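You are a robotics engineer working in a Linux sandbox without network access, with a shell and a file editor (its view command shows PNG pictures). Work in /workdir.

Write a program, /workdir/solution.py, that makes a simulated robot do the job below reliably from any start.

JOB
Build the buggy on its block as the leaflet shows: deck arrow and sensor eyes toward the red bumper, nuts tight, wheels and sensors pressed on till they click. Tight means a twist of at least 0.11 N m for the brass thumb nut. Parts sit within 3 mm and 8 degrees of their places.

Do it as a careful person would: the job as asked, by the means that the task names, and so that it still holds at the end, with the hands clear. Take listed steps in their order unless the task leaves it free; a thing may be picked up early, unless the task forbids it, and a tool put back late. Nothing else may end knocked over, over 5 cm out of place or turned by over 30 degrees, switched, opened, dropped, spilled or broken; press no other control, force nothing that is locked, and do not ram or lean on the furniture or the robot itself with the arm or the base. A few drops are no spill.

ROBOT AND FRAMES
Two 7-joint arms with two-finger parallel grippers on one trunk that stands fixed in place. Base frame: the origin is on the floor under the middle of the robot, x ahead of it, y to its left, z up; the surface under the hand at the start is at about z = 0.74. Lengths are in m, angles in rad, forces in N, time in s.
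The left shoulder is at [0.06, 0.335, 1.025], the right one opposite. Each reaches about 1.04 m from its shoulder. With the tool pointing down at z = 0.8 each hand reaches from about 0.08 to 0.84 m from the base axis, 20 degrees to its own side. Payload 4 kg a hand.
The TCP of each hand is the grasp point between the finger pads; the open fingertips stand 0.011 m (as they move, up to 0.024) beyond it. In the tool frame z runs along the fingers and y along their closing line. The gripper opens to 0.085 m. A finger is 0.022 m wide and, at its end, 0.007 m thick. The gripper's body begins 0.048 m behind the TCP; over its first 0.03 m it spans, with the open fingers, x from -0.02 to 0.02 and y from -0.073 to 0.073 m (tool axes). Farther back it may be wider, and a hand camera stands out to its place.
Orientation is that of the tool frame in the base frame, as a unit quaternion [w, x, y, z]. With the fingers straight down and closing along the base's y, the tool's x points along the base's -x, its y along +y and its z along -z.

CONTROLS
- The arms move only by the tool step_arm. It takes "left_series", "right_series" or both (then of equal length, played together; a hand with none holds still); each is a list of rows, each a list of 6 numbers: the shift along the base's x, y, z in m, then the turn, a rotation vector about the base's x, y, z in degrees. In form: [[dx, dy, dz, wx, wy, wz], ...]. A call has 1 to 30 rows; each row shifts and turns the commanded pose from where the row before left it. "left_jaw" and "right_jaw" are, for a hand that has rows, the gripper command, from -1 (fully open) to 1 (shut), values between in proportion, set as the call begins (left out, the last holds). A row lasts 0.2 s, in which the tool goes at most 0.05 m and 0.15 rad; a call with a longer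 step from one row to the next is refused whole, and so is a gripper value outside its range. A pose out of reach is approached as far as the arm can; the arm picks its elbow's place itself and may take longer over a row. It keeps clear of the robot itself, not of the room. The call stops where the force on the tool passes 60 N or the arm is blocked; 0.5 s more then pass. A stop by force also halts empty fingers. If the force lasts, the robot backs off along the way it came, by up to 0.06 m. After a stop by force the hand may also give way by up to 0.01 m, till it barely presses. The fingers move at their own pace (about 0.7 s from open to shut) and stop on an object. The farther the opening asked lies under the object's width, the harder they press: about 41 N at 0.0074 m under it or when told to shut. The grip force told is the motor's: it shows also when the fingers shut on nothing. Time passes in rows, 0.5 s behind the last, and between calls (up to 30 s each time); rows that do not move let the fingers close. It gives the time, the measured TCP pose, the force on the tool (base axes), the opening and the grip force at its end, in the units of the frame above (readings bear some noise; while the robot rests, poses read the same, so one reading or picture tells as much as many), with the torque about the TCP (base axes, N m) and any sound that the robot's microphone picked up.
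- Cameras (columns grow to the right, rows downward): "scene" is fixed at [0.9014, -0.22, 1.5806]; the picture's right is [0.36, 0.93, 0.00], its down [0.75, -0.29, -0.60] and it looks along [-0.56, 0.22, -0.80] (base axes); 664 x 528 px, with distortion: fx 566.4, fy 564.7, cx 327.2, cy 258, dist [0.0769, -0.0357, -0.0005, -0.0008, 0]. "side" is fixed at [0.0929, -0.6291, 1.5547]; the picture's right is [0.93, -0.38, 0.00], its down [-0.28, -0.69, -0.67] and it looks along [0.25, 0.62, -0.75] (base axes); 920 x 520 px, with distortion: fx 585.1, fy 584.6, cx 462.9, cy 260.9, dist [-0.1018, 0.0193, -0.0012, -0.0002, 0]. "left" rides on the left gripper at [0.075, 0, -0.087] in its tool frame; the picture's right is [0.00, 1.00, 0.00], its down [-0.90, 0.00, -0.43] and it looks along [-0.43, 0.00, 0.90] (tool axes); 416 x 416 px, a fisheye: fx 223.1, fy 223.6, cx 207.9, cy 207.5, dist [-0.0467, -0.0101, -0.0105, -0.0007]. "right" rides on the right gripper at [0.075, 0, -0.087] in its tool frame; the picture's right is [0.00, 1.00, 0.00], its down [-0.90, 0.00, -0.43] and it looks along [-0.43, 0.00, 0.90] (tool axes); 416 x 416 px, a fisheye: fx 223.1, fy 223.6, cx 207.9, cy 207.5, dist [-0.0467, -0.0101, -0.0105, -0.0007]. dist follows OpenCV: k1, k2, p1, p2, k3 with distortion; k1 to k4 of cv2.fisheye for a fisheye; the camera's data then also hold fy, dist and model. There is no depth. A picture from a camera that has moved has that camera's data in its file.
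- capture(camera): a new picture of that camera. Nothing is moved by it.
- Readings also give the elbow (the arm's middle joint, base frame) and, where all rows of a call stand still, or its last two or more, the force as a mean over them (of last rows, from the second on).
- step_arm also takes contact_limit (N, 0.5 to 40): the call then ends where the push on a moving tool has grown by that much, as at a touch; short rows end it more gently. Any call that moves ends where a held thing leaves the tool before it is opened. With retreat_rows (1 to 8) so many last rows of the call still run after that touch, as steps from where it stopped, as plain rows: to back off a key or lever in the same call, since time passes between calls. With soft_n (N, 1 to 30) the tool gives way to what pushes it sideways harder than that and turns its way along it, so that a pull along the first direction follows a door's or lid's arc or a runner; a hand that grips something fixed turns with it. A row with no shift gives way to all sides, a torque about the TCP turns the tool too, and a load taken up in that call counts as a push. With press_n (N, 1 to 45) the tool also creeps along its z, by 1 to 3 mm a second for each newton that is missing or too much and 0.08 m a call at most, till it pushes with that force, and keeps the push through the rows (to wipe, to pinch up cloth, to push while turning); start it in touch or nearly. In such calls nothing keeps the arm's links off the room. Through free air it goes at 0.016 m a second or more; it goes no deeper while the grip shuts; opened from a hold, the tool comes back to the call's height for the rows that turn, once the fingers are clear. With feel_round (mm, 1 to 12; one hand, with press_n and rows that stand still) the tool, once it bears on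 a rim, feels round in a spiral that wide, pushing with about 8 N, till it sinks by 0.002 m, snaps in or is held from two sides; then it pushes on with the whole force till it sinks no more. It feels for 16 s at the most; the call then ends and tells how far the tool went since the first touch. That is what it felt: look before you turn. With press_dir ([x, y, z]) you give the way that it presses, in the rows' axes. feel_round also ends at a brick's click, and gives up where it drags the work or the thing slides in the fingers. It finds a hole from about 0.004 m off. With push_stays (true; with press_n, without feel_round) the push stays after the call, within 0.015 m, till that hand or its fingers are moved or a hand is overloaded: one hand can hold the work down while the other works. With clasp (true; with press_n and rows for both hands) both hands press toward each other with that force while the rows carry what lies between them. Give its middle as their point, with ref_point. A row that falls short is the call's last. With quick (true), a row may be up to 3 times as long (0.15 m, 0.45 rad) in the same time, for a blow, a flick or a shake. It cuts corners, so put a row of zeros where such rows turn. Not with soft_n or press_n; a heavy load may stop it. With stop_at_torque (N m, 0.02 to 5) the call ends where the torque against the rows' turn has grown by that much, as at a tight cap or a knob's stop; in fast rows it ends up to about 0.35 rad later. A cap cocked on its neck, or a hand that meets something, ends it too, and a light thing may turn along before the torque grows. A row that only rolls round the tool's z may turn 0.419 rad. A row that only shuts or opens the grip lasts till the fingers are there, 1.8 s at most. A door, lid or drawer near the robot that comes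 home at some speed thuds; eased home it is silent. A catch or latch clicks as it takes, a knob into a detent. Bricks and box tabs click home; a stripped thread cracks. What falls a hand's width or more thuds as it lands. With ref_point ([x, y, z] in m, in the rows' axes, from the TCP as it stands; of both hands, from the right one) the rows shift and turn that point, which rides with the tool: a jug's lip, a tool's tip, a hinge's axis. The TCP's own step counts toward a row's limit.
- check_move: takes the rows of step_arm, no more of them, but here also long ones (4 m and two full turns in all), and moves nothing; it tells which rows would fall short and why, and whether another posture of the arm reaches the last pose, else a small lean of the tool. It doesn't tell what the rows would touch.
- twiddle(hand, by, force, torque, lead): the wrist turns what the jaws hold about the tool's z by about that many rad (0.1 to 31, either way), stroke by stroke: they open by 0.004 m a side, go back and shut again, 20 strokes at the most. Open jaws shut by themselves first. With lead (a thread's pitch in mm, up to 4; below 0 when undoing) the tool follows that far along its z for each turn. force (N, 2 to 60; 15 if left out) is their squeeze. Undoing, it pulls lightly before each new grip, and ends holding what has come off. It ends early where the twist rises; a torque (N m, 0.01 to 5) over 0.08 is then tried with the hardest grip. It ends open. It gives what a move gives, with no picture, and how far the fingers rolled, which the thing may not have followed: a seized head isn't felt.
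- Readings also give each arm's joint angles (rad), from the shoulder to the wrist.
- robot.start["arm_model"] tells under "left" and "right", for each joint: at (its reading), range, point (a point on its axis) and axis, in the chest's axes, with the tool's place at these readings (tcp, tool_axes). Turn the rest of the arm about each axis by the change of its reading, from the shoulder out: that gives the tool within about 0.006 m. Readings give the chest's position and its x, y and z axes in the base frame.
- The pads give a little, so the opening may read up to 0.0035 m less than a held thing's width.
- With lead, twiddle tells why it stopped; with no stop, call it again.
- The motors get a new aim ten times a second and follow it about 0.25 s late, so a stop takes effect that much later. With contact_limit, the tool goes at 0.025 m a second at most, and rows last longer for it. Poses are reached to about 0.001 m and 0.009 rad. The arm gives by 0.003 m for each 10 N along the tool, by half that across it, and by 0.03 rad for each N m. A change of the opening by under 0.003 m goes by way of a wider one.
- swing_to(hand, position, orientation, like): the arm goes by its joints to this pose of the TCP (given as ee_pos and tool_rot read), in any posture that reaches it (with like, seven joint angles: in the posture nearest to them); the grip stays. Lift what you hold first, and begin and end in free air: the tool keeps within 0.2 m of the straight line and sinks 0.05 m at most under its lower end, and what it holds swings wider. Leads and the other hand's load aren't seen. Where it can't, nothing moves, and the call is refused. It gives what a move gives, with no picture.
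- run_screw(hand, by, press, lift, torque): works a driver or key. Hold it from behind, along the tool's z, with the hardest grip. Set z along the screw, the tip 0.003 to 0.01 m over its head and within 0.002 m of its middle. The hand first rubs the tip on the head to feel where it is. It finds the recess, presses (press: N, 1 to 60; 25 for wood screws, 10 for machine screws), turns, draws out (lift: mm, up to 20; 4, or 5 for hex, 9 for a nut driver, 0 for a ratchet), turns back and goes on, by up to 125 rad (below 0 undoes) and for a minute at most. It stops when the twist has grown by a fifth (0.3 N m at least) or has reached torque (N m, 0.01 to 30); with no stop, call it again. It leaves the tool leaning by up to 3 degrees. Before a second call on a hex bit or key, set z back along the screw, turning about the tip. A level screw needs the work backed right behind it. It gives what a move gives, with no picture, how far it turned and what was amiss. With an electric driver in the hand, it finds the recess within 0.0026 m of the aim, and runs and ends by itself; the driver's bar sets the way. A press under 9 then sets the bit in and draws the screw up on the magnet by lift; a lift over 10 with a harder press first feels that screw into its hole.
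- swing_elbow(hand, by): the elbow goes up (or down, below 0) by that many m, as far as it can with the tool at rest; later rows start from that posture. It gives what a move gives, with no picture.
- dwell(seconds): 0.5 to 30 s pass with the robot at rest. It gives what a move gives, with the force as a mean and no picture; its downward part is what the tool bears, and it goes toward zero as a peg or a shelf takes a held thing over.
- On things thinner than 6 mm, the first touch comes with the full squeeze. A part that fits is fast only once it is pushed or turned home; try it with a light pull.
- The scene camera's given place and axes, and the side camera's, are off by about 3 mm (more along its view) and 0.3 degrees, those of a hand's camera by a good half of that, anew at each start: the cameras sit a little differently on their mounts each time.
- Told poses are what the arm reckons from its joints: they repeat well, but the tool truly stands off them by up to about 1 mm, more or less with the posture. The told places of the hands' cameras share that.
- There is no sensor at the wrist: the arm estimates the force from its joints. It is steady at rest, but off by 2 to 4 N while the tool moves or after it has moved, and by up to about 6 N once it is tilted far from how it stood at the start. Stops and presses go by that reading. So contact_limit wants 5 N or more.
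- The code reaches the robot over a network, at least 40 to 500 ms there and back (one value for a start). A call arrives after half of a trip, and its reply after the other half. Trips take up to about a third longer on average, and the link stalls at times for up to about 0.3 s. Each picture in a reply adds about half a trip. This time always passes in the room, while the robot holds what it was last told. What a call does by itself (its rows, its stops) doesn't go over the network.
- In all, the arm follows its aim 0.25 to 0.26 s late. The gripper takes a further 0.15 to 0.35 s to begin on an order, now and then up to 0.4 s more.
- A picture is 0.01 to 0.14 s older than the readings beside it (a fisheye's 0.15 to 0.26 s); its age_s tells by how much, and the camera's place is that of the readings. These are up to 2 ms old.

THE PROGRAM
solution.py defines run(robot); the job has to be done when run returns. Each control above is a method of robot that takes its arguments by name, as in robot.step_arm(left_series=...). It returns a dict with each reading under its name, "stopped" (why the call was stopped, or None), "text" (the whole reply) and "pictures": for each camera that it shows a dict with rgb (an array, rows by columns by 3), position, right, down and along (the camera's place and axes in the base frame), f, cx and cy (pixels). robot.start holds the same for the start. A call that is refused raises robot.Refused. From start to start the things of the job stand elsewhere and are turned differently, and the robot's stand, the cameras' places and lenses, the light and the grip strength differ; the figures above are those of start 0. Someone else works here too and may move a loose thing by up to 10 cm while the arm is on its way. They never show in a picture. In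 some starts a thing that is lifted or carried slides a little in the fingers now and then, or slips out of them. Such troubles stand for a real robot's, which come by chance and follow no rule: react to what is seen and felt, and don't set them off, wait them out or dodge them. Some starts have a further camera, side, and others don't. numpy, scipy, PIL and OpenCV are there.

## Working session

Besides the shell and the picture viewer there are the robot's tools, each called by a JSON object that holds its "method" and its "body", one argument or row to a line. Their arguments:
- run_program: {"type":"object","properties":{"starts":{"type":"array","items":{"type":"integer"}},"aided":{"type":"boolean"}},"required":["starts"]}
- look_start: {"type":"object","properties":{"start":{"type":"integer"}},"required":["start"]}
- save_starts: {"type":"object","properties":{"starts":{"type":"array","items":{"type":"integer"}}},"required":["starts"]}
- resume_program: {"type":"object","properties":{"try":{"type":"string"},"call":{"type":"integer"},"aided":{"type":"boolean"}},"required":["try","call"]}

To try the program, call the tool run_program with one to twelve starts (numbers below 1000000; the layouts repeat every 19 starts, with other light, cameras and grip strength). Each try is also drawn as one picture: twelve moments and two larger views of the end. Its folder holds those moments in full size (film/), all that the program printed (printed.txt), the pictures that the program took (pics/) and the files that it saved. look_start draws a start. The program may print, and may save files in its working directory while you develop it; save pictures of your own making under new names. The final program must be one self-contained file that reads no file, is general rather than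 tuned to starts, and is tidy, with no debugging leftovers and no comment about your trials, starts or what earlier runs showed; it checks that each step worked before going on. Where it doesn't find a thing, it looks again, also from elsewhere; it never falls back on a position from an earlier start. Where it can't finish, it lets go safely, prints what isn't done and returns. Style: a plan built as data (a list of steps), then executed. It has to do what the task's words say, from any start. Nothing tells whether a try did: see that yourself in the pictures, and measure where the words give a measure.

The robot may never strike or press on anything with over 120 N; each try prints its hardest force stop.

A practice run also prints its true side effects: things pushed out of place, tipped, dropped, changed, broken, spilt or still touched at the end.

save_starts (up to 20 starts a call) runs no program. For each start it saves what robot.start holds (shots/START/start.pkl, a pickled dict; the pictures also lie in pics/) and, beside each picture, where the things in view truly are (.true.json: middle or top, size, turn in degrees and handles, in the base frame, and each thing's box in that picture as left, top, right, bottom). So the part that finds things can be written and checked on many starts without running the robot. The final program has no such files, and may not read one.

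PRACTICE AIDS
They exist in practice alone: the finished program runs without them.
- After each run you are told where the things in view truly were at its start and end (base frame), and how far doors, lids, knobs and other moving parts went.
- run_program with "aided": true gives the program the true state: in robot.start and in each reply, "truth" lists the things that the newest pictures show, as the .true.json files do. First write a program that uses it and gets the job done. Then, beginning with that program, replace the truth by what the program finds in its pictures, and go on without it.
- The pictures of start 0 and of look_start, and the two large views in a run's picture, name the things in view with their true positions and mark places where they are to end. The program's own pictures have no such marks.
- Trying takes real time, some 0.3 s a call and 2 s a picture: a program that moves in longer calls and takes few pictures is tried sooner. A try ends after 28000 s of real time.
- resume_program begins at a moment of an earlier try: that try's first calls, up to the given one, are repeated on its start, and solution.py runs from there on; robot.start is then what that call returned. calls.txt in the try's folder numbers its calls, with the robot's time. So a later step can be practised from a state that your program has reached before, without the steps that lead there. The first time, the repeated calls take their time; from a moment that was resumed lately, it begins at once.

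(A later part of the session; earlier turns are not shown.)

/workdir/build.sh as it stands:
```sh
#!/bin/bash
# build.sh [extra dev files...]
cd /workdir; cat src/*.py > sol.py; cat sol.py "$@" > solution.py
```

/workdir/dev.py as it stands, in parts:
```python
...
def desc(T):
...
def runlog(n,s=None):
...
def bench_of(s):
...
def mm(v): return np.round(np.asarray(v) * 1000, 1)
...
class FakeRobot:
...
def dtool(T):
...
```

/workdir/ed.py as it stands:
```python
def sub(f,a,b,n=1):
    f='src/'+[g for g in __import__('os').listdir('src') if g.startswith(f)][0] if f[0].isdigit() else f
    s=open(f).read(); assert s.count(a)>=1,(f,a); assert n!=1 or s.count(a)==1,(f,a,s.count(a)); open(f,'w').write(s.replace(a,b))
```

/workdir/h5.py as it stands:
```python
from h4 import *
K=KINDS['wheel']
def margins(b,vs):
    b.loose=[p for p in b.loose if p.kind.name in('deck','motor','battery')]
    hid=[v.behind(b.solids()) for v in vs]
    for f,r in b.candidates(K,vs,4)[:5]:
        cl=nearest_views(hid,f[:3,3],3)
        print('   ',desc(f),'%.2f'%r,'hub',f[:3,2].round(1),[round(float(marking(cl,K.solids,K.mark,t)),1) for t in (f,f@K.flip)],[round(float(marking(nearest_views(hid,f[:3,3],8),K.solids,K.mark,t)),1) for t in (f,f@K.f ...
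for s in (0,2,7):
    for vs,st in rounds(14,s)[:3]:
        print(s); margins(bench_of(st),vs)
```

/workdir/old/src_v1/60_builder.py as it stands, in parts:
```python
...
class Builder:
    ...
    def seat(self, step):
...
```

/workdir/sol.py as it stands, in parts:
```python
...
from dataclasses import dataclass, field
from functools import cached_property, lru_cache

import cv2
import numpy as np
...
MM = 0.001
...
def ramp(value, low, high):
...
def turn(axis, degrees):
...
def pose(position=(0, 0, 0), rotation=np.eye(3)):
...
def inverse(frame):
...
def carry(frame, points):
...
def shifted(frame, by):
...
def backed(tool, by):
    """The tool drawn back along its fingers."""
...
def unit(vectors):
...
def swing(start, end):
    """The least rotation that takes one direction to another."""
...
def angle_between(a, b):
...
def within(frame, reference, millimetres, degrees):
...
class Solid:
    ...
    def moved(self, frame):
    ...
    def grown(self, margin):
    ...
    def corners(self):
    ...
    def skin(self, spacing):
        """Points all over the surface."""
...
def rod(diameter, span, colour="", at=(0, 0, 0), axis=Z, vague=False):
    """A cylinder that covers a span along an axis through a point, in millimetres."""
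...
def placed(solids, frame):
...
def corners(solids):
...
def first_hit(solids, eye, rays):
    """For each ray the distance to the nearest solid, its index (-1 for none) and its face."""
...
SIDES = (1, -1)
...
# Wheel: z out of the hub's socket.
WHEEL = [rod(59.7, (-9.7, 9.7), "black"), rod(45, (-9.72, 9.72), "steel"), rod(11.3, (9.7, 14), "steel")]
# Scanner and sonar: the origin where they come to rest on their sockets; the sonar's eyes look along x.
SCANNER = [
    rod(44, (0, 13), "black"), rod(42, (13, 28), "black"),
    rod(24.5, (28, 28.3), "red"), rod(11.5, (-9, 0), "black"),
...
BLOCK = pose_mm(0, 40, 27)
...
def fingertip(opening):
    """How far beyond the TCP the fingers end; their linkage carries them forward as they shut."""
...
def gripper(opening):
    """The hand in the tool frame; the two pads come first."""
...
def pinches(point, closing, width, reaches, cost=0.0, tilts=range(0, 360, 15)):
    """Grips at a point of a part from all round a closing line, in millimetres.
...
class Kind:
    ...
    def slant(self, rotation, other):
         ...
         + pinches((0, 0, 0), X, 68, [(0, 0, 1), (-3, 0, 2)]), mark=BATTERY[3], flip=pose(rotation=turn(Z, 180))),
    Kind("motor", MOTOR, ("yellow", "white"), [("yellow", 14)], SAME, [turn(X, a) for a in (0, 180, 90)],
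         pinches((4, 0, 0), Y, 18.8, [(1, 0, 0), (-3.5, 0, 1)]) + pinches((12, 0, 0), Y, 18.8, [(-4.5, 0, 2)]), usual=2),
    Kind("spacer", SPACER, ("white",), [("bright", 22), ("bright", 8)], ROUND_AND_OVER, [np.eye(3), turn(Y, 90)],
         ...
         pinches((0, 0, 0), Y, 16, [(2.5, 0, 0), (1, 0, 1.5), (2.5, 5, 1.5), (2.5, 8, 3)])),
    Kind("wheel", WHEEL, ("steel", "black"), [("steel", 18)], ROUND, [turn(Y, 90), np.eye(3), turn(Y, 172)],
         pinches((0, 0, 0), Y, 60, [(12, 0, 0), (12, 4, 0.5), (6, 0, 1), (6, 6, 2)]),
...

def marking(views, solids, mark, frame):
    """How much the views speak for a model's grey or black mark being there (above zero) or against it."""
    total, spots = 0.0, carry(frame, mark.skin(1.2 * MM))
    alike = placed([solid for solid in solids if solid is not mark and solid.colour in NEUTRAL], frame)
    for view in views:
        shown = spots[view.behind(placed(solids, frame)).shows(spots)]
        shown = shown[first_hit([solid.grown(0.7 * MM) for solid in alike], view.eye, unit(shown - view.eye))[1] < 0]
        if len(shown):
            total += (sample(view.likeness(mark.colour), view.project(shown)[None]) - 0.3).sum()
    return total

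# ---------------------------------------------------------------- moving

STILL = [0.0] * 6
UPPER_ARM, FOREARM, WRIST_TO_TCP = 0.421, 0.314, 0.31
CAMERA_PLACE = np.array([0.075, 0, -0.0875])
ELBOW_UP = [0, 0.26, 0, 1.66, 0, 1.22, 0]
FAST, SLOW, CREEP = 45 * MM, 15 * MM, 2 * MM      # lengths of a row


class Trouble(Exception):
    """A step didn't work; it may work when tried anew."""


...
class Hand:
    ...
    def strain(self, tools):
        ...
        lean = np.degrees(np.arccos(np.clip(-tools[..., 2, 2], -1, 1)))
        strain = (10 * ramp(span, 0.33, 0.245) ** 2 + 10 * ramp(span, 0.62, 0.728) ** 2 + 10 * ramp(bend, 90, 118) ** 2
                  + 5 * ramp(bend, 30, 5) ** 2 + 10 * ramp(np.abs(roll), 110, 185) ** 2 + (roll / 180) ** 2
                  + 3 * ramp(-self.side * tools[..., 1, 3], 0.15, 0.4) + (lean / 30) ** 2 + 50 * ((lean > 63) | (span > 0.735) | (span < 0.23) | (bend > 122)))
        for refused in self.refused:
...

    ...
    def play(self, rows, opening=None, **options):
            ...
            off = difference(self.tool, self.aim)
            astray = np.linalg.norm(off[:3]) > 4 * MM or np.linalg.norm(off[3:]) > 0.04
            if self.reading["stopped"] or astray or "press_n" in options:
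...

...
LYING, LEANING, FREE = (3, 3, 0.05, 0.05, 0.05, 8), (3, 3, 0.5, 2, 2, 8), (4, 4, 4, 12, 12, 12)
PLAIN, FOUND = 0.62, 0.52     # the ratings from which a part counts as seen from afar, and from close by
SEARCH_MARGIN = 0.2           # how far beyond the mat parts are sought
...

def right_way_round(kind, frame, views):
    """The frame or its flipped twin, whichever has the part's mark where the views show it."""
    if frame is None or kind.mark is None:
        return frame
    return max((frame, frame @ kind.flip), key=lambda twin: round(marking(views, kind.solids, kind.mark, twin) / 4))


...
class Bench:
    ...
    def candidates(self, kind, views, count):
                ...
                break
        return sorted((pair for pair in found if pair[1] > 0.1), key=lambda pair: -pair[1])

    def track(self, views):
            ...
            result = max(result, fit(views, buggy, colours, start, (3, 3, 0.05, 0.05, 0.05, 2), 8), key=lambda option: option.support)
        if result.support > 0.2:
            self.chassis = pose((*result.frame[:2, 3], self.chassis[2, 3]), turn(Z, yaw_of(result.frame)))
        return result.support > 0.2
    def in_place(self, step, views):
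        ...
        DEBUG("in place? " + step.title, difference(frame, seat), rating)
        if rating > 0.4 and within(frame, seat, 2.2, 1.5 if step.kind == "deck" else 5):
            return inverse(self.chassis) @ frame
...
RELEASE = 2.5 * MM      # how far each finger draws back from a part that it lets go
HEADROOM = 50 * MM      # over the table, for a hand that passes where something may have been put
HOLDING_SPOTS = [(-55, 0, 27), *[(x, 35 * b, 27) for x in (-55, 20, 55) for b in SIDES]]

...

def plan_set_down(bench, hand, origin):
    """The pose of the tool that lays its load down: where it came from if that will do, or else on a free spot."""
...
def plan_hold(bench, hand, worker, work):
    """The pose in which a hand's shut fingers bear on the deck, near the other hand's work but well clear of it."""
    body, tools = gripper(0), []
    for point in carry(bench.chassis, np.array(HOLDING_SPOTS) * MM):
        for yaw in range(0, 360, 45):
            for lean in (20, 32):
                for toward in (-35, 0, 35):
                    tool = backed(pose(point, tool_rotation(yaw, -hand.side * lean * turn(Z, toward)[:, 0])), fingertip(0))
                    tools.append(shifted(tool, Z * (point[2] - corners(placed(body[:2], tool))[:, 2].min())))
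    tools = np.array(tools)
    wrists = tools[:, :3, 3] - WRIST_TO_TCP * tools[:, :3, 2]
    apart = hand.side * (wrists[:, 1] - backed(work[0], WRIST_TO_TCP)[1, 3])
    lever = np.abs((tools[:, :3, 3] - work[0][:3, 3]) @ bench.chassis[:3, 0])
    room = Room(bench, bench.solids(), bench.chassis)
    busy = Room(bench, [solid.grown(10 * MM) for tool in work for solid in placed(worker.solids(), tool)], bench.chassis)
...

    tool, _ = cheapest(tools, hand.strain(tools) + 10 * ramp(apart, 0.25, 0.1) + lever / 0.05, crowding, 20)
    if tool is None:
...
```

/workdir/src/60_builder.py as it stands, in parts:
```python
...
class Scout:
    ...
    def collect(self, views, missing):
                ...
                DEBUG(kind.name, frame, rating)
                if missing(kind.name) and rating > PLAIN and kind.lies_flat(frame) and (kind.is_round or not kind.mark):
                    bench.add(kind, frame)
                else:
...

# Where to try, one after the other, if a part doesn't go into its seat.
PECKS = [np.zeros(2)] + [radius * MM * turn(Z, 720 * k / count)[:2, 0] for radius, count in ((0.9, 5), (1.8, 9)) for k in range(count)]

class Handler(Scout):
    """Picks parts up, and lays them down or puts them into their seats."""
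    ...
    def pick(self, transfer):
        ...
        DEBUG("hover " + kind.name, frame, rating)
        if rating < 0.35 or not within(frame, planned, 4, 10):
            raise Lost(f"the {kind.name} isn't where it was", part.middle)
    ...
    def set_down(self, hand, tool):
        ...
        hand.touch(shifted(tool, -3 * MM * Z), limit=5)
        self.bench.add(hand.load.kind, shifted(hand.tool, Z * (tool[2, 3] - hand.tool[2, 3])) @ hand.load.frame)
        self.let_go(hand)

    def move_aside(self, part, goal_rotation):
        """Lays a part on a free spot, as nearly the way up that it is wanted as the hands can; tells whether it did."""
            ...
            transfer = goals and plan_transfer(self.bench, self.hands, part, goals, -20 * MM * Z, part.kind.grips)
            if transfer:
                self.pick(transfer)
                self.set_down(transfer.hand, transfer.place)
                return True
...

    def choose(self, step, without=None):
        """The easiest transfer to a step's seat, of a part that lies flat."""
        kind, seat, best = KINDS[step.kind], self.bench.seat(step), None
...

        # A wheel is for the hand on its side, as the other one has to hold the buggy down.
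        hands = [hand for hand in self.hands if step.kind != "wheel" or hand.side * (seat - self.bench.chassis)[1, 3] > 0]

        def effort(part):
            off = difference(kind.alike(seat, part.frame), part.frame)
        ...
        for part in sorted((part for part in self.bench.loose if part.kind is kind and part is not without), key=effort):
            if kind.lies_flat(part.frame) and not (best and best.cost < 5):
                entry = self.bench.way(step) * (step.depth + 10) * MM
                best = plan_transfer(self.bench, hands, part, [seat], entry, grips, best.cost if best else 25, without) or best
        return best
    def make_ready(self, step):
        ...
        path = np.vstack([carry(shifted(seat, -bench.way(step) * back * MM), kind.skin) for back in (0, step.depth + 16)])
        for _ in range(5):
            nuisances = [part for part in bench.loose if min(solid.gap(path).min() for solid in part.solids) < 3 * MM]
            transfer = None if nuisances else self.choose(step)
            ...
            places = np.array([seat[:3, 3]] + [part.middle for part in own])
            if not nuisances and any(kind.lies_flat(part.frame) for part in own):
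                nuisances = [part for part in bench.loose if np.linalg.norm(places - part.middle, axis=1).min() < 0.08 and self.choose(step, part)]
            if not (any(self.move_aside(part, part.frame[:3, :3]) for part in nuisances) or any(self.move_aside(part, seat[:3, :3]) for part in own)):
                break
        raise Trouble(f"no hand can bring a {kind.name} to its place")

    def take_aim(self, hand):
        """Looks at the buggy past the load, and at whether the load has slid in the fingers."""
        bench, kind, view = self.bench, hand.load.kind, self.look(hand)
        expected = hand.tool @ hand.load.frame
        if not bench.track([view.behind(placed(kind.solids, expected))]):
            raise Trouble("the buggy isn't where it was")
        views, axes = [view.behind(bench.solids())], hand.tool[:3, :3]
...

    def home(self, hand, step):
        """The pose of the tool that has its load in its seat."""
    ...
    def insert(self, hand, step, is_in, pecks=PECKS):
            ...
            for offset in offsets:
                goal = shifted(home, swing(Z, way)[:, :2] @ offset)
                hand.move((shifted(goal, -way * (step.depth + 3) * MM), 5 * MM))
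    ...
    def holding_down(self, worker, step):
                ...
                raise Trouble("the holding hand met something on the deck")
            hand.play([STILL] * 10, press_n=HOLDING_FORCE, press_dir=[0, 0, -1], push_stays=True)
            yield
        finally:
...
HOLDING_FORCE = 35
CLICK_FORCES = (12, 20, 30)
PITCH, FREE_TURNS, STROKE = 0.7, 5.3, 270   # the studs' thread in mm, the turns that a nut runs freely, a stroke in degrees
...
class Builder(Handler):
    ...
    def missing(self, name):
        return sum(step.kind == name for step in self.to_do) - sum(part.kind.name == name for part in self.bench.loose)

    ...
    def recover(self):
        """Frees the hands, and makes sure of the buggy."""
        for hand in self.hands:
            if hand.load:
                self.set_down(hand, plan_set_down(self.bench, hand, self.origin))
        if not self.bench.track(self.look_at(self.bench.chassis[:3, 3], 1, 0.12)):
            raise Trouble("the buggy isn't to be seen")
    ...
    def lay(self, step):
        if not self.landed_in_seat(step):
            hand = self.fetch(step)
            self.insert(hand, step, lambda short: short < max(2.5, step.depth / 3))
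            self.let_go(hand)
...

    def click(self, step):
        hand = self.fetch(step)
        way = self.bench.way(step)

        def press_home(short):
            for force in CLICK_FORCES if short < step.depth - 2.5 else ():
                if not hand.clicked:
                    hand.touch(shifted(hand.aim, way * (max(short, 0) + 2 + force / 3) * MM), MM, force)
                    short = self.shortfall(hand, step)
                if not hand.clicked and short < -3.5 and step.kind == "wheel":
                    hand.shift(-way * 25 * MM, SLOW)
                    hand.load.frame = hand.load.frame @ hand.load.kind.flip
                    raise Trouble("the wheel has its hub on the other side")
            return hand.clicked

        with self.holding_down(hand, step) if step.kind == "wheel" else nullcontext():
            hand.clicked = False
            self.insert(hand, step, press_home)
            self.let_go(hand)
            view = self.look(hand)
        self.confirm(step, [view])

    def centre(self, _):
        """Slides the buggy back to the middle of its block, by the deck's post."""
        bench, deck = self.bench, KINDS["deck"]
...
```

View /workdir/v/h6.png

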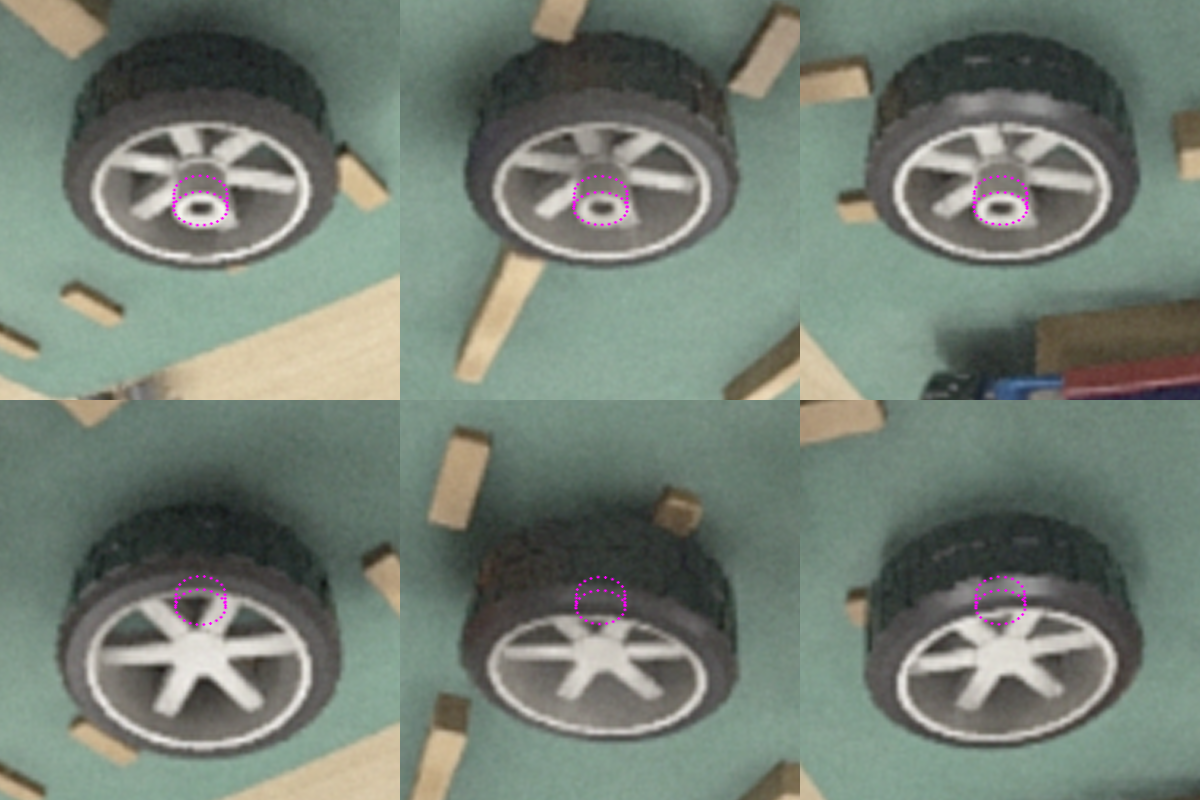

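```bash
cd /workdir; python - <<'E'
from ed import sub
sub('10','''WHEEL = [rod(59.7, (-9.7, 9.7), "black"), rod(45, (-9.72, 9.72), "steel"), rod(11.3, (9.7, 14), "steel")]''',
'''WHEEL = [
    rod(59.7, (-9.7, 9.7), "black"), rod(45, (-9.72, 9.72), "steel"),
    rod(11.3, (9.7, 14), "steel"), rod(5.4, (14, 14.02), "bore"),
]''')
s=open('src/20_vision.py').read()
s=s[:s.index('def marking(')]+'''def marking(views, solids, mark, frame):
    """How much the views speak for a model's grey or black mark being there (above zero) or against it."""
    total, spots = 0.0, carry(frame, mark.skin(1.2 * MM))
    alike = placed([solid for solid in solids if solid is not mark and solid.colour in NEUTRAL], frame)
    for view in views:
        shown = spots[view.behind(placed(solids, frame)).shows(spots)]
        shown = shown[first_hit([solid.grown(0.7 * MM) for solid in alike], view.eye, unit(shown - view.eye))[1] < 0]
        if len(shown):
            total += (sample(view.likeness(mark.colour), view.project(shown)[None]) - 0.3).sum()
        total += sum(boring(view.behind(placed(solids, frame)), bore.moved(frame)) for bore in solids if bore.colour == "bore")
    return total


def boring(view, bore):
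    """How much a view speaks for a bore, darker than all of its rim, or against it."""
    ring = np.array([spin[:, 0] for spin in ROUND]) * bore.half[0]
    hole, rim = (carry(bore.frame, ring * share) for share in (0.3, 1.55))
    if angle_between(bore.frame[:3, 2], view.eye - bore.frame[:3, 3]) > 62 or not view.shows(rim).all():
        return 0
    dark, light = (np.log(sample(view.rgb, view.project(points)[None]).mean(2) + 6) for points in (hole, rim))
    return 100 * np.clip(np.percentile(light, 15) - dark.mean() - 0.1, -0.2, 0.3)

'''
open('src/20_vision.py','w').write(s)
E
./build.sh; cat > h7.py <<'E'
from dev import *
import sol
K=KINDS['wheel']
def both(W,f): 
    return [[round(float(boring(v.behind(placed(K.solids,t)),K.solids[3].moved(t)))) for v in W] for t in (f,f@K.flip)],[round(float(marking(W,K.solids,K.mark,t))) for t in (f,f@K.flip)]
for run,s,T in ((14,0,pose((.4738,-.153,.7583))),(13,0,pose((.4861,-.1712,.762),turn(Y,180)))):
    vs,S=runlog(run,s)
    W=[v for v in vs if 'collect' in v.tag and np.linalg.norm(v.tool[:3,3]-T[:3,3])<0.09][:3]
    b=bench_of(W[0].state); f,r=b.refit(K,T,W,FREE,6); print(desc(f),r,both(W,f))
    W=[v for v in vs if 'find' in v.tag and np.linalg.norm(v.tool[:3,3]-T[:3,3])<0.22][:3]; print('  far',both(W,f))
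for s in (0,7):
    vs,S=runlog(14,s)
    for v in vs:
        if v.tag[0]=='pick' and 'click' in v.tag:
            b=bench_of(v.state); p=carry(v.tool,[0,0,.05]); p[2]=.778
            f=b.lying(K,p,turn(Y,90)); f=slide([v],K.solids,K.colours,f,14,1)[0]; f,r=b.refit(K,f,[v],LYING,6); print(s,dtool(v.tool),round(r,2),both([v],f))
E
python h7.py; python h5.py | cut -c1-100 | sed -n '1,5p;16,25p'
```

```text
(473.7 -153.0 758.3) yaw 2.43 tilt 0.07 0.7104541744832614 ([[30, 30, 30], [0, 0, 0]], [90, 0])
  far ([[30, 30, 30], [0, 0, 0]], [90, 0])
(486.0 -171.2 762.0) yaw 177.75 tilt 174.13 0.6596086718817208 ([[0, 0, 0], [-20, -16, -6]], [0, -42])
  far ([[0, 0, 0], [-15, -12, -16]], [0, -43])
0 [ 519. -153.  830.] y180 l[ 0. 15.] 0.52 ([[-20], [0]], [-20, 0])
0 [ 511. -249.  829.] y-179 l[0. 0.] 0.57 ([[0], [0]], [0, 0])
0 [ 511. -249.  830.] y-179 l[-0.  0.] 0.52 ([[0], [0]], [0, 0])
0 [ 514. -250.  830.] y-180 l[-0. -0.] 0.55 ([[0], [0]], [0, 0])
0 [510. 202. 828.] y-179 l[15.  0.] 0.45 ([[0], [0]], [0, 0])
0 [512. 204. 828.] y180 l[15.  0.] 0.54 ([[0], [0]], [0, 0])
0 [512. 202. 828.] y-178 l[15. -0.] 0.58 ([[0], [0]], [0, 0])
0 [520. 204. 828.] y-177 l[15.  1.] 0.56 ([[0], [0]], [0, 0])
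0 [520. 202. 828.] y-179 l[15. -0.] 0.33 ([[0], [0]], [0, 0])
7 [ 571. -204.  829.] y180 l[ 0. 15.] 0.53 ([[-20], [0]], [-20, 0])
7 [ 562. -299.  830.] y180 l[ 0. -0.] 0.62 ([[0], [0]], [0, 0])
7 [ 561. -299.  829.] y180 l[-0.  0.] 0.61 ([[0], [0]], [0, 0])
7 [ 556. -302.  830.] y-179 l[0. 0.] 0.58 ([[0], [0]], [0, 0])
7 [ 556. -302.  830.] y-179 l[ 0. -0.] 0.62 ([[0], [0]], [0, 0])
7 [ 557. -301.  830.] y-180 l[ 0. -0.] 0.62 ([[0], [0]], [0, 0])
7 [ 558. -301.  829.] y179 l[ 0. -0.] 0.62 ([[0], [0]], [0, 0])
7 [560. 152. 834.] y180 l[15. -0.] 0.6 ([[0], [0]], [0, 0])
7 [544. 166. 827.] y179 l[ -0. -15.] 0.7 ([[0], [0]], [19, 0])
7 [573. 262. 828.] y180 l[ 0. 15.] 0.57 ([[30], [0]], [30, 0])
0
    (510.3 311.6 778.2) yaw -179.75 tilt 90.03 0.71 hub [ 1. -0. -0.] [41.2, -30.8] [68.0, -56.2]
    (510.2 216.5 778.1) yaw -178.32 tilt 90.03 0.71 hub [ 1.  0. -0.] [48.9, -33.3] [48.9, -33.3]
    (509.6 -152.9 778.2) yaw -176.71 tilt 90.00 0.68 hub [ 1.  0. -0.] [72.7, -36.9] [72.7, -36.9]
    (510.6 -248.1 778.2) yaw -178.06 tilt 90.03 0.64 hub [ 1.  0. -0.] [52.6, -28.9] [59.0, -46.3]
2
    (610.8 -349.1 778.3) yaw -3.68 tilt 90.02 0.67 hub [-1. -0. -0.] [0.0, 0.0] [0.0, 0.0]
    (611.0 -254.1 778.3) yaw -10.94 tilt 90.01 0.66 hub [-1. -0. -0.] [0.0, 0.0] [0.0, 0.0]
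    (610.3 116.2 778.3) yaw -5.35 tilt 90.02 0.64 hub [-1.  0. -0.] [0.0, 0.0] [0.0, 0.0]
    (610.3 211.0 778.3) yaw -5.81 tilt 90.01 0.63 hub [-1.  0. -0.] [0.0, 0.0] [0.0, 0.0]
7
    (560.6 -299.0 778.3) yaw 166.71 tilt 90.01 0.70 hub [ 1.  0. -0.] [69.9, 8.6] [93.4, -11.9]
    (560.7 261.9 778.3) yaw 164.49 tilt 90.01 0.68 hub [ 1.  0. -0.] [28.4, -17.8] [50.8, -48.2]
    (559.3 -203.7 778.3) yaw 14.03 tilt 89.99 0.67 hub [ 1. -0.  0.] [99.1, -37.9] [99.1, -57.9]
    (560.6 166.9 778.3) yaw 144.38 tilt 90.00 0.66 hub [ 1. -0. -0.] [54.6, -23.6] [54.6, -35.5]
```

```bash
cd /workdir; python - <<'E'
from ed import sub
sub('20','> 62 or not','> 55 or not')
sub('10','[turn(Y, 90), np.eye(3), turn(Y, 172)]','[turn(Y, 90), np.eye(3), turn(Y, 180)]')
sub('10','''[turn(X, a) for a in (0, 180, 90)],
         pinches((4, 0, 0), Y, 18.8, [(1, 0, 0), (-3.5, 0, 1)]) + pinches((12, 0, 0), Y, 18.8, [(-4.5, 0, 2)]), usual=2),''',
'''[turn(X, a) for a in (0, 180, 90, -110)],
         pinches((4, 0, 0), Y, 18.8, [(1, 0, 0), (-3.5, 0, 1)]) + pinches((12, 0, 0), Y, 18.8, [(-4.5, 0, 2)])
         + pinches((-0.4, 0, 0), X, 64.2, [(1, 0, 3), (-2, 0, 3.5)]) + pinches((4, 0, 0), Z, 22, [(1, 0, 3), (-3, 0, 3.5)]), usual=2),''')
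sub('40','''def right_way_round(kind, frame, views):
    """The frame or its flipped twin, whichever has the part's mark where the views show it."""
    if frame is None or kind.mark is None:
        return frame
    return max((frame, frame @ kind.flip), key=lambda twin: round(marking(views, kind.solids, kind.mark, twin) / 4))
''','''def sureness(kind, frame, views):
    """How much more the views speak for a part's mark being where this frame has it than where its flipped twin does."""
    return marking(views, kind.solids, kind.mark, frame) - marking(views, kind.solids, kind.mark, frame @ kind.flip)


def right_way_round(kind, frame, views):
    return frame @ kind.flip if frame is not None and kind.mark and sureness(kind, frame, views) < -2 else frame
''')
sub('40','PLAIN, FOUND = 0.62, 0.52     # the ratings from which a part counts as seen from afar, and from close by',
 '''# The ratings from which a part is worth a closer look, counts as seen from afar and from close by, and is where expected.
LIKELY, PLAIN, FOUND, THERE = 0.17, 0.62, 0.38, 0.27''')
sub('40','if pair[1] > 0.1)','if pair[1] > LIKELY)')
sub('40','''        if rating > 0.4 and within(frame, seat, 2.2, 1.5 if step.kind == "deck" else 5):''',
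'''        if rating > THERE and within(frame, seat, *((3, 8) if step.action != "lay" else (2.2, 1.5 if step.kind == "deck" else 5))):''')
sub('40','''        if result.support > 0.2:
            self.chassis''','''        DEBUG("track", result.support, result.count)
        if result.support > 0.2:
            self.chassis''')
sub('30','''+ 3 * ramp(-self.side * tools[..., 1, 3], 0.15, 0.4)''','''+ 6 * ramp(across, 0.15, 0.45)''')
sub('30','''        strain = (10 * ramp(span''','''        across = -self.side * tools[..., 1, 3] + 0.7 * np.maximum(0.45 - tools[..., 0, 3], 0)
        strain = (10 * ramp(span''')
sub('30','''astray = np.linalg.norm(off[:3]) > 4 * MM or np.linalg.norm(off[3:]) > 0.04''','''astray = np.linalg.norm(off[:3]) > (4 + options.get("contact_limit", 0) / 3) * MM or np.linalg.norm(off[3:]) > 0.04''')

# holder
sub('50','''HOLDING_SPOTS = [(-55, 0, 27), *[(x, 35 * b, 27) for x in (-55, 20, 55) for b in SIDES]]''',
'''# Bare spots on the deck that lie well over the block, so that a push there doesn't tip the buggy.
HOLDING_SPOTS = [(-52, 0, 27), (-68, 0, 27), *[(x, y * b, 27) for x, y in ((71, 16), (35, 28), (3, 22)) for b in SIDES]]''')
sub('50','''    body, tools = gripper(0), []
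    for point in carry(bench.chassis, np.array(HOLDING_SPOTS) * MM):
        for yaw in range(0, 360, 45):
            for lean in (20, 32):
                for toward in (-35, 0, 35):
                    tool = backed(pose(point, tool_rotation(yaw, -hand.side * lean * turn(Z, toward)[:, 0])), fingertip(0))
                    tools.append(shifted(tool, Z * (point[2] - corners(placed(body[:2], tool))[:, 2].min())))
    tools = np.array(tools)
    wrists = tools[:, :3, 3] - WRIST_TO_TCP * tools[:, :3, 2]
    apart = hand.side * (wrists[:, 1] - backed(work[0], WRIST_TO_TCP)[1, 3])
    lever = np.abs((tools[:, :3, 3] - work[0][:3, 3]) @ bench.chassis[:3, 0])
''','''    body, tools, levers = gripper(0), [], []
    for spot, yaw, lean, toward in product(np.array(HOLDING_SPOTS) * MM, range(0, 360, 45), (20, 32), (-35, 0, 35)):
        rotation = tool_rotation(yaw, -hand.side * lean * turn(Z, toward)[:, 0])
        tips = corners(body[:2]) @ rotation.T
        tools.append(pose(carry(bench.chassis, spot) - tips[tips[:, 2] < tips[:, 2].min() + MM].mean(0), rotation))
        levers.append(abs(spot[0] - carry(inverse(bench.chassis), work[0][:3, 3])[0]) / 0.05 + abs(spot[1]) / 0.015)
    tools = np.array(tools)
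    wrists = tools[:, :3, 3] - WRIST_TO_TCP * tools[:, :3, 2]
    apart = hand.side * (wrists[:, 1] - backed(work[0], WRIST_TO_TCP)[1, 3])
''')
sub('50','+ lever / 0.05, crowding','+ levers, crowding')
sub('00','from functools import cached_property, lru_cache\n','from functools import cached_property, lru_cache\nfrom itertools import product\n')

s=open('src/60_builder.py').read()
def rep(a,b):
    global s
    assert s.count(a)==1,(a,s.count(a)); s=s.replace(a,b)
def between(a,b,new):
    global s
    i=s.index(a); j=s.index(b,i); s=s[:i]+new+s[j:]
rep('''                if missing(kind.name) and rating > PLAIN and kind.lies_flat(frame) and (kind.is_round or not kind.mark):
''','''                sure = not kind.mark or kind.is_round and sureness(kind, frame, nearest_views(views, frame[:3, 3], 3)) > 20
                if missing(kind.name) and rating > PLAIN and kind.lies_flat(frame) and sure:
''')
rep('rating < 0.35 or not','rating < THERE or not')
between('# Where to try, one','class Handler','''# Where to try, one after the other, if a part doesn't go into its seat: all round, or mainly higher for a wheel,
# which hangs low if it has slid in the fingers.
PECKS = [radius * MM * turn(Z, 720 * k / count)[:, 0] for radius, count in ((0, 1), (0.9, 5), (1.8, 9)) for k in range(count)]
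WHEEL_PECKS = [np.array([0, y, z]) * MM for y, z in ((0, 0), (0, 1.4), (1.3, 0), (-1.3, 0), (0, -1.4), (0, 2.8), (1.3, 2), (-1.3, 2), (0, 4.2))]


''')
between('    def take_aim(self','    def home(self','''    def take_aim(self, hand):
        """Looks at the buggy past the load."""
        if not self.bench.track([self.look(hand).behind(placed(hand.load.solids, hand.tool))]):
            raise Trouble("the buggy isn't where it was")

''')
rep('goal = shifted(home, swing(Z, way)[:, :2] @ offset)','goal = shifted(home, offset)')
rep('''            hand.play([STILL] * 10, press_n=HOLDING_FORCE, press_dir=[0, 0, -1], push_stays=True)
''','''            touched = hand.tool
            hand.play([STILL] * 10, press_n=HOLDING_FORCE, press_dir=[0, 0, -1], push_stays=True)
            if hand.tool[2, 3] < touched[2, 3] - 3.5 * MM:
                hand.refused.append(tool)
                raise Trouble("the buggy gives way under the holding hand")
''')
rep('CLICK_FORCES = (12, 20, 30)','CLICK_FORCES = (12, 22)')
rep('''        return sum(step.kind == name for step in self.to_do) - sum(part.kind.name == name for part in self.bench.loose)''',
'''        return max(0, sum(step.kind == name for step in self.to_do) - sum(part.kind.name == name for part in self.bench.loose))''')
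rep('''        self.bench.add(hand.load.kind, shifted(hand.tool, Z * (tool[2, 3] - hand.tool[2, 3])) @ hand.load.frame)
        self.let_go(hand)
''','''        self.bench.add(hand.load.kind, shifted(hand.tool, Z * (tool[2, 3] - hand.tool[2, 3])) @ hand.load.frame)
        self.let_go(hand)
''')
rep('''        """Frees the hands, and makes sure of the buggy."""
        for hand in self.hands:
            if hand.load:
                self.set_down(hand, plan_set_down(self.bench, hand, self.origin))
''','''        """Frees the hands, and makes sure of the buggy. A part that didn't go in is to be looked at anew."""
        for hand in self.hands:
            if hand.load:
                self.set_down(hand, plan_set_down(self.bench, hand, self.origin))
                self.lost_near = self.bench.loose.pop().middle
''')
rep('lambda short: short < max(2.5, step.depth / 3)','lambda short: short < max(4.3, step.depth / 3)')
rep('''        hand = self.fetch(step)
        self.insert(hand, step, lambda short: step.depth - 3''','''        if self.landed_in_seat(step):
            return
        hand = self.fetch(step)
        self.insert(hand, step, lambda short: step.depth - 3''')
between('    def click(self','    def centre(','''    def click(self, step):
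        if step.kind == "wheel" and not within(self.bench.chassis, self.bench.mat @ BLOCK, 6, 3):
            self.centre(step)
        hand = self.fetch(step)
        way = self.bench.way(step)

        def press_home(short):
            for force in CLICK_FORCES:
                if not hand.clicked and -2 < short < step.depth - 2.5:
                    hand.touch(shifted(hand.aim, way * (max(short, 0) + 1 + force / 4) * MM), MM, force)
                    short = self.shortfall(hand, step)
            return hand.clicked

        with self.holding_down(hand, step) if step.kind == "wheel" else nullcontext():
            hand.clicked = False
            self.insert(hand, step, press_home, WHEEL_PECKS if step.kind == "wheel" else PECKS)
            if self.shortfall(hand, step) > 0.7:
                hand.touch(shifted(self.home(hand, step), 1.5 * MM * way), MM, 8)
            hand.move((hand.tool, CREEP))
            self.let_go(hand)
            view = self.look(hand)
        self.confirm(step, [view])

''')
# askew parts as a last resort
rep('''    def choose(self, step, without=None):
        """The easiest transfer to a step's seat, of a part that lies flat."""''','''    def choose(self, step, without=None, askew=False):
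        """The easiest transfer to a step's seat, as a rule of a part that lies flat."""''')
rep('if kind.lies_flat(part.frame) and not (best','if (askew or kind.lies_flat(part.frame)) and not (best')
rep('''                break
        raise Trouble(f"no hand can bring a {kind.name} to its place")''','''                break
        transfer = self.choose(step, askew=True)
        if transfer is None:
            raise Trouble(f"no hand can bring a {kind.name} to its place")
        return transfer''')
open('src/60_builder.py','w').write(s)
E
./build.sh; cat > h8.py <<'E'
from dev import *
import time
vs,S=runlog(14,7); st=S['s21']; b=bench_of(st); B=Builder(FakeRobot(7),PLAN); B.bench=b
for step in CLICK_WHEELS+CLICK_SENSORS:
    t0=time.time(); tr=B.choose(step); h=tr.hand
    print(step.title,h.name,round(tr.cost,1),tr.grip.cost,dtool(tr.pick),dtool(tr.place),round(time.time()-t0,1))
    b.loose.remove(tr.part)
    if step.kind=='wheel':
        h.load=Part(tr.part.kind,inverse(tr.grip.tool)); h.reading=dict(h.reading); h.reading[h.name+'_grip_width']=.06
        t=plan_hold(b,B.other(h),h,[tr.place,shifted(tr.place,-b.way(step)*.028)]); c=corners(placed(gripper(0)[:2],t)); c=c[c[:,2]<c[:,2].min()+.001]
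        print('   hold',dtool(t),B.other(h).strain(t),mm(carry(inverse(b.chassis),c)).tolist(),round(time.time()-t0,1)); h.load=None
    b.mounted[step]=Part(KINDS[step.kind],step.seat)
E
python h8.py
```

```text
front left wheel right 2.7 0.5 [ 559. -204.  786.] y180 l[ 0. 15.] [555. -81. 794.] y-0 l[ -0. -15.] 1.3
   hold [485.  36. 828.] y-90 l[-32.  -0.] 1.256172036572574 [[-52.0, 7.3, 27.0], [-52.0, -0.0, 27.0], [-52.0, -0.0, 27.0], [-52.0, -7.3, 27.0]] 1.3
front right wheel right 0.0 0.0 [ 561. -299.  785.] y-180 l[-0.  0.] [417. -81. 793.] y180 l[ 0. -0.] 0.1
   hold [483.  37. 829.] y180 l[-26.  18.] 1.1380770494024761 [[-52.0, 0.0, 27.0]] 0.2
rear left wheel left 2.4 0.5 [558. 167. 786.] y180 l[ 0. 15.] [556.  42. 794.] y-0 l[ -0. -15.] 0.9
   hold [466. -92. 829.] y135 l[32.  0.] 1.1401259804288906 [[71.0, -16.0, 27.0]] 1.0
rear right wheel left 0.0 0.0 [561. 262. 785.] y-180 l[-0.  0.] [417.  43. 793.] y180 l[ 0. -0.] 0.1
   hold [466. -92. 829.] y135 l[32.  0.] 1.1401259804288906 [[71.0, -16.0, 27.0]] 0.2
sonar left 20.4 3.0 [376.  52. 773.] y-34 l[-17. -25.] [485. -86. 840.] y90 l[-60.   0.] 3.8Traceback (most recent call last):
  File "/workdir/h8.py", line 5, in <module>
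    t0=time.time(); tr=B.choose(step); h=tr.hand
                                         ^^^^^^^
AttributeError: 'NoneType' object has no attribute 'hand'
```

```bash
cd /workdir; python - <<'E'
from ed import sub
sub('50','''def plan_set_down(''','''def handiest(hands, kind, frames, seat):
    """Those of the frames from which a part is about the easiest to take to a seat, with nothing in the way."""
    tools, costs = np.array([grip.tool for grip in kind.grips]), np.array([grip.cost for grip in kind.grips])
    totals = np.full(len(frames), np.inf)
    for hand in hands:
        placing = costs + hand.strain(spun(kind, [seat])[:, None] @ tools).min(0)
        usable = placing < EASY
        if usable.any():
            totals = np.minimum(totals, [(placing[usable] + hand.strain(spun(kind, [frame])[:, None] @ tools[usable])).min() for frame in frames])
    return [frame for frame, total in zip(frames, totals) if min(total, 25) <= totals.min() + 1.5]


def plan_set_down(''')
sub('50','HEADROOM = ','''EASY = 13               # the cost of a transfer above which the part is better laid down elsewhere first
HEADROOM = ''')
s=open('src/60_builder.py').read()
def rep(a,b):
    global s
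    assert s.count(a)==1,(a,s.count(a)); s=s.replace(a,b)
def between(a,b,new):
    global s
    i=s.index(a); j=s.index(b,i); s=s[:i]+new+s[j:]
between('    def move_aside(','    def choose(','''    def hands_for(self, step):
        """A wheel is for the hand on its side, as the other one has to hold the buggy down."""
        side = (self.bench.seat(step) - self.bench.chassis)[1, 3]
        return [hand for hand in self.hands if step.kind != "wheel" or hand.side * side > 0]

    def move_aside(self, part, step=None):
        """Lays a part on a free spot, as nearly the way up that a step wants it as the hands can; tells whether it did."""
        wanted = self.bench.seat(step) if step else part.frame
        for rest in sorted(part.kind.rests, key=lambda rest: round(part.kind.slant(rest, wanted[:3, :3]) / 30)):
            goals = resting_frames(self.bench, part, rest)
            for some in (handiest(self.hands_for(step), part.kind, goals, wanted) if step and goals else [], goals):
                transfer = some and plan_transfer(self.bench, self.hands, part, some, -20 * MM * Z, part.kind.grips)
                if transfer:
                    self.pick(transfer)
                    self.set_down(transfer.hand, transfer.place)
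                    return True
        return False

''')
rep('''        # A wheel is for the hand on its side, as the other one has to hold the buggy down.
        hands = [hand for hand in self.hands if step.kind != "wheel" or hand.side * (seat - self.bench.chassis)[1, 3] > 0]

''','')
rep('plan_transfer(self.bench, hands, part, [seat]','plan_transfer(self.bench, self.hands_for(step), part, [seat]')
rep('''        for _ in range(5):
            nuisances''','''        for moves in range(5):
            nuisances''')
rep('''            if transfer:
                return transfer
            own''','''            if transfer and (transfer.cost < EASY or moves):
                return transfer
            own''')
rep('if not nuisances and any(kind.lies_flat','if not (nuisances or transfer) and any(kind.lies_flat')
rep('any(self.move_aside(part, part.frame[:3, :3]) for part in nuisances) or any(self.move_aside(part, seat[:3, :3]) for part in own)','any(self.move_aside(part) for part in nuisances) or any(self.move_aside(part, step) for part in own)')
open('src/60_builder.py','w').write(s)
E
./build.sh; cat > h9.py <<'E'
from dev import *
import time,sys
vs,S=runlog(14,7)
class FB(Builder):
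    def pick(s,tr): s.tr=tr; s.bench.loose.remove(tr.part)
    def set_down(s,hand,tool):
        tr=s.tr; s.bench.add(tr.part.kind,tool@inverse(tr.grip.tool)); print('      aside',hand.name[0],'%.1f g%.1f'%(tr.cost,tr.grip.cost),dtool(tr.pick),dtool(tool))
def case(idx,rest,p,yaw):
    step=PLAN[idx]; b=bench_of(S['s%d'%min(idx,21)]); B=FB(FakeRobot(7),PLAN); B.bench=b; K=KINDS[step.kind]
    for st in PLAN[:idx]:
        if st.kind and st not in b.mounted: b.mounted[st]=Part(KINDS[st.kind],st.seat)
    b.loose=[q for q in b.loose if q.kind is not K and not (idx>24 and q.kind.name=='wheel')]
    b.add(K,b.lying(K,np.array([*p,.76]),turn(Z,yaw)@rest)); t=time.time()
    try: tr=B.make_ready(step); r='%s %.1f g%.1f %s %s'%(tr.hand.name[0],tr.cost,tr.grip.cost,dtool(tr.pick),dtool(tr.place))
    except Trouble as e: r='FAIL '+str(e)
    print(step.title,np.round(rest[2],1),p,yaw,'->',r,'%.0fs'%(time.time()-t),flush=True)
rng=np.random.default_rng(int(sys.argv[1]))
for idx in map(int,sys.argv[2:]):
    for rest in KINDS[PLAN[idx].kind].rests:
        case(idx,rest,[(.36,-.15),(.37,.1),(.46,.17),(.6,0)][rng.integers(4)] if idx!=11 else (.34,0),int(rng.integers(360)) if idx!=11 else 100)
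E
(python h9.py 1 1 5 > v/o1.txt 2>&1 &  python h9.py 2 9 11 18 > v/o2.txt 2>&1 & python h9.py 3 21 24 > v/o3.txt 2>&1 & python h9.py 4 26 27 > v/o4.txt 2>&1; wait); cat v/o[1-4].txt | sed -E 's/\[ +/[/g; s/\. +/ /g; s/\.\]/]/g; s/ +/ /g'; nproc
```

```text
battery [0 0 1] (0.37, 0.1) 184 -> r 0.3 g0.0 [370 100 780] y-176 l[0 0] [485 -20 807] y-90 l[0 -0] 0s
 aside r 14.5 g2.0 [597 -9 775] y72 l[29 -9] [320 -143 777] y90 l[-60 0]
battery [0 0 -1] (0.6, 0) 342 -> r 22.0 g2.0 [320 -177 777] y-90 l[60 -0] [495 -20 802] y180 l[0 30] 2s
 aside r 10.8 g1.0 [369 -157 779] y-39 l[28 35] [314 -210 770] y-60 l[-39 -22]
battery [0 1 0] (0.36, -0.15) 51 -> r 2.3 g1.5 [326 -217 783] y-150 l[-7 13] [485 -27 810] y90 l[15 -0] 2s
 aside r 2.3 g1.0 [599 -4 783] y71 l[14 -5] [320 -156 783] y-90 l[-15 0]
battery [0 -1 0] (0.6, 0) 341 -> r 20.1 g2.0 [320 -177 777] y-90 l[60 -0] [475 -20 802] y-0 l[-0 -30] 5s
rear right motor [0 0 1] (0.36, -0.15) 112 -> r 1.4 g1.0 [365 -143 787] y-68 l[0 0] [446 25 814] y-90 l[0 0] 1s
 aside r 12.4 g3.5 [594 -11 778] y-118 l[13 -7] [468 147 782] y-30 l[-28 -48]
 aside l 3.1 g3.0 [483 138 788] y150 l[3 4] [483 138 788] y150 l[3 4]
 aside l 3.1 g3.0 [483 138 788] y150 l[3 4] [483 138 788] y150 l[3 4]
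 aside l 3.1 g3.0 [483 138 788] y150 l[3 4] [483 138 788] y150 l[3 4]
 aside l 3.1 g3.0 [483 138 788] y150 l[3 4] [483 138 788] y150 l[3 4]
rear right motor [0 0 -1] (0.6, 0) 152 -> FAIL no hand can bring a motor to its place 20s
 aside r 16.0 g3.5 [361 96 775] y27 l[14 -27] [451 145 769] y150 l[-30 -52]
rear right motor [0 1 0] (0.37, 0.1) 297 -> r 1.2 g1.0 [468 140 787] y-120 l[0 -0] [446 25 814] y-90 l[0 0] 4s
 aside l 15.5 g3.5 [361 85 784] y57 l[42 -27] [432 181 769] y60 l[-52 30]
rear right motor [0 -0.9 -0.3] (0.37, 0.1) 147 -> l 1.1 g1.0 [420 168 787] y150 l[0 -0] [446 25 814] y90 l[0 0] 2s
rear right spacer [0 0 1] (0.6, 0) 94 -> r 0.4 g0.0 [600 0 782] y-150 l[0 0] [452 68 809] y-90 l[0 0] 2s
 aside r 12.8 g2.0 [356 -136 774] y107 l[-43 -13] [343 -130 775] y-30 l[-23 -39]
rear right spacer [-1 0 0] (0.36, -0.15) 107 -> r 0.3 g0.0 [360 -140 782] y-150 l[0 -0] [452 68 809] y-90 l[0 0] 133s
deck [0 0 1] (0.34, 0) 100 -> l 0.9 g0.0 [344 -22 780] y100 l[15 3] [488 4 830] y-90 l[-15 0] 0s
rear right nut [0 0 1] (0.37, 0.1) 293 -> l 0.4 g0.0 [370 100 775] y150 l[0 -0] [456 66 829] y149 l[0 -0] 0s
 aside l 0.4 g0.0 [370 100 777] y-147 l[0 -0] [380 140 777] y150 l[0 -0]
 aside l 0.2 g0.0 [380 140 777] y150 l[-0 -0] [400 140 777] y150 l[0 -0]
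 aside l 0.1 g0.0 [400 140 777] y150 l[-0 -0] [400 140 777] y150 l[0 -0]
 aside l 0.1 g0.0 [400 140 777] y150 l[-0 -0] [400 140 777] y150 l[0 -0]
 aside l 0.1 g0.0 [400 140 777] y150 l[-0 -0] [400 140 777] y150 l[0 -0]
rear right nut [-1 0 0] (0.37, 0.1) 33 -> FAIL no hand can bring a nut to its place 361s
front left wheel [-1 0 0] (0.6, 0) 30 -> r 3.0 g0.5 [595 -3 785] y-150 l[0 -0] [557 -80 793] y-0 l[-15 0] 1s
 aside r 8.9 g2.0 [361 -155 771] y105 l[43 12] [336 -110 783] y126 l[-45 -12]
front left wheel [0 0 1] (0.36, -0.15) 85 -> r 0.5 g0.0 [343 -121 785] y120 l[-7 13] [553 -81 793] y180 l[0 -0] 41s
 aside r 7.8 g1.0 [362 -159 771] y105 l[43 12] [336 -109 787] y126 l[-45 -12]
front left wheel [-0 0 -1] (0.36, -0.15) 288 -> r 0.5 g0.0 [339 -118 785] y-60 l[0 0] [553 -81 793] y180 l[0 -0] 15s
 aside l 0.1 g0.0 [389 43 773] y146 l[0 0] [396 142 773] y150 l[0 -0]
rear right wheel [-1 0 0] (0.6, 0) 209 -> l 4.7 g2.0 [607 4 791] y29 l[0 -0] [411 43 799] y180 l[0 -0] 18s
 aside l 0.1 g0.0 [389 43 773] y146 l[0 0] [396 142 773] y150 l[0 -0]
 aside r 8.9 g2.0 [361 -155 771] y105 l[43 12] [336 -110 783] y126 l[-45 -12]
rear right wheel [0 0 1] (0.36, -0.15) 33 -> l 2.9 g0.5 [343 -127 783] y122 l[20 -5] [411 42 792] y-2 l[15 -15] 37s
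 aside l 0.0 g0.0 [389 43 773] y146 l[0 0] [436 142 773] y150 l[0 -0]
 aside l 1.0 g0.0 [370 100 769] y150 l[0 -0] [380 220 769] y165 l[0 -0]
rear right wheel [-0 0 -1] (0.37, 0.1) 155 -> l 6.9 g1.0 [389 218 771] y165 l[12 43] [408 39 794] y167 l[23 -47] 10s
 aside l 0.0 g0.0 [465 168 773] y159 l[0 0] [462 156 773] y120 l[0 -0]
 aside l 0.1 g0.0 [462 156 773] y120 l[0 -0] [462 156 773] y120 l[0 -0]
 aside l 0.1 g0.0 [462 156 773] y120 l[0 -0] [462 156 773] y120 l[0 -0]
 aside l 0.1 g0.0 [462 156 773] y120 l[0 -0] [462 156 773] y120 l[0 -0]
 aside l 0.1 g0.0 [462 156 773] y120 l[0 -0] [462 156 773] y120 l[0 -0]
sonar [-1 0 0] (0.46, 0.17) 339 -> FAIL no hand can bring a sonar to its place 68s
 aside l 3.4 g3.0 [598 -0 772] y-176 l[0 0] [459 142 772] y120 l[0 -0]
 aside l 3.1 g3.0 [466 130 772] y120 l[0 -0] [466 130 772] y120 l[0 -0]
 aside l 3.1 g3.0 [466 130 772] y120 l[0 -0] [466 130 772] y120 l[0 -0]
 aside l 3.1 g3.0 [466 130 772] y120 l[0 -0] [466 130 772] y120 l[0 -0]
 aside l 3.1 g3.0 [466 130 772] y120 l[0 -0] [466 130 772] y120 l[0 -0]
sonar [1 0 0] (0.6, 0) 184 -> FAIL no hand can bring a sonar to its place 72s
scanner [0 0 1] (0.6, 0) 351 -> r 0.3 g0.0 [600 0 782] y-165 l[0 0] [485 -1 853] y-135 l[0 0] 0s
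scanner [-1 0 0] (0.6, 0) 29 -> l 11.3 g0.0 [605 7 783] y25 l[-27 20] [482 11 846] y-75 l[-58 -15] 1s
 aside r 5.6 g0.0 [361 95 777] y30 l[22 -39] [427 153 780] y-66 l[33 33]
scanner [-0 0 -1] (0.37, 0.1) 218 -> l 6.3 g0.0 [419 168 783] y124 l[-33 -3] [482 11 846] y-75 l[-58 -15] 1s
scanner [-0.5 0 0.9] (0.37, 0.1) 135 -> r 0.8 g0.0 [367 103 782] y-45 l[-11 -11] [482 -4 852] y-135 l[11 -11] 0s
2
```

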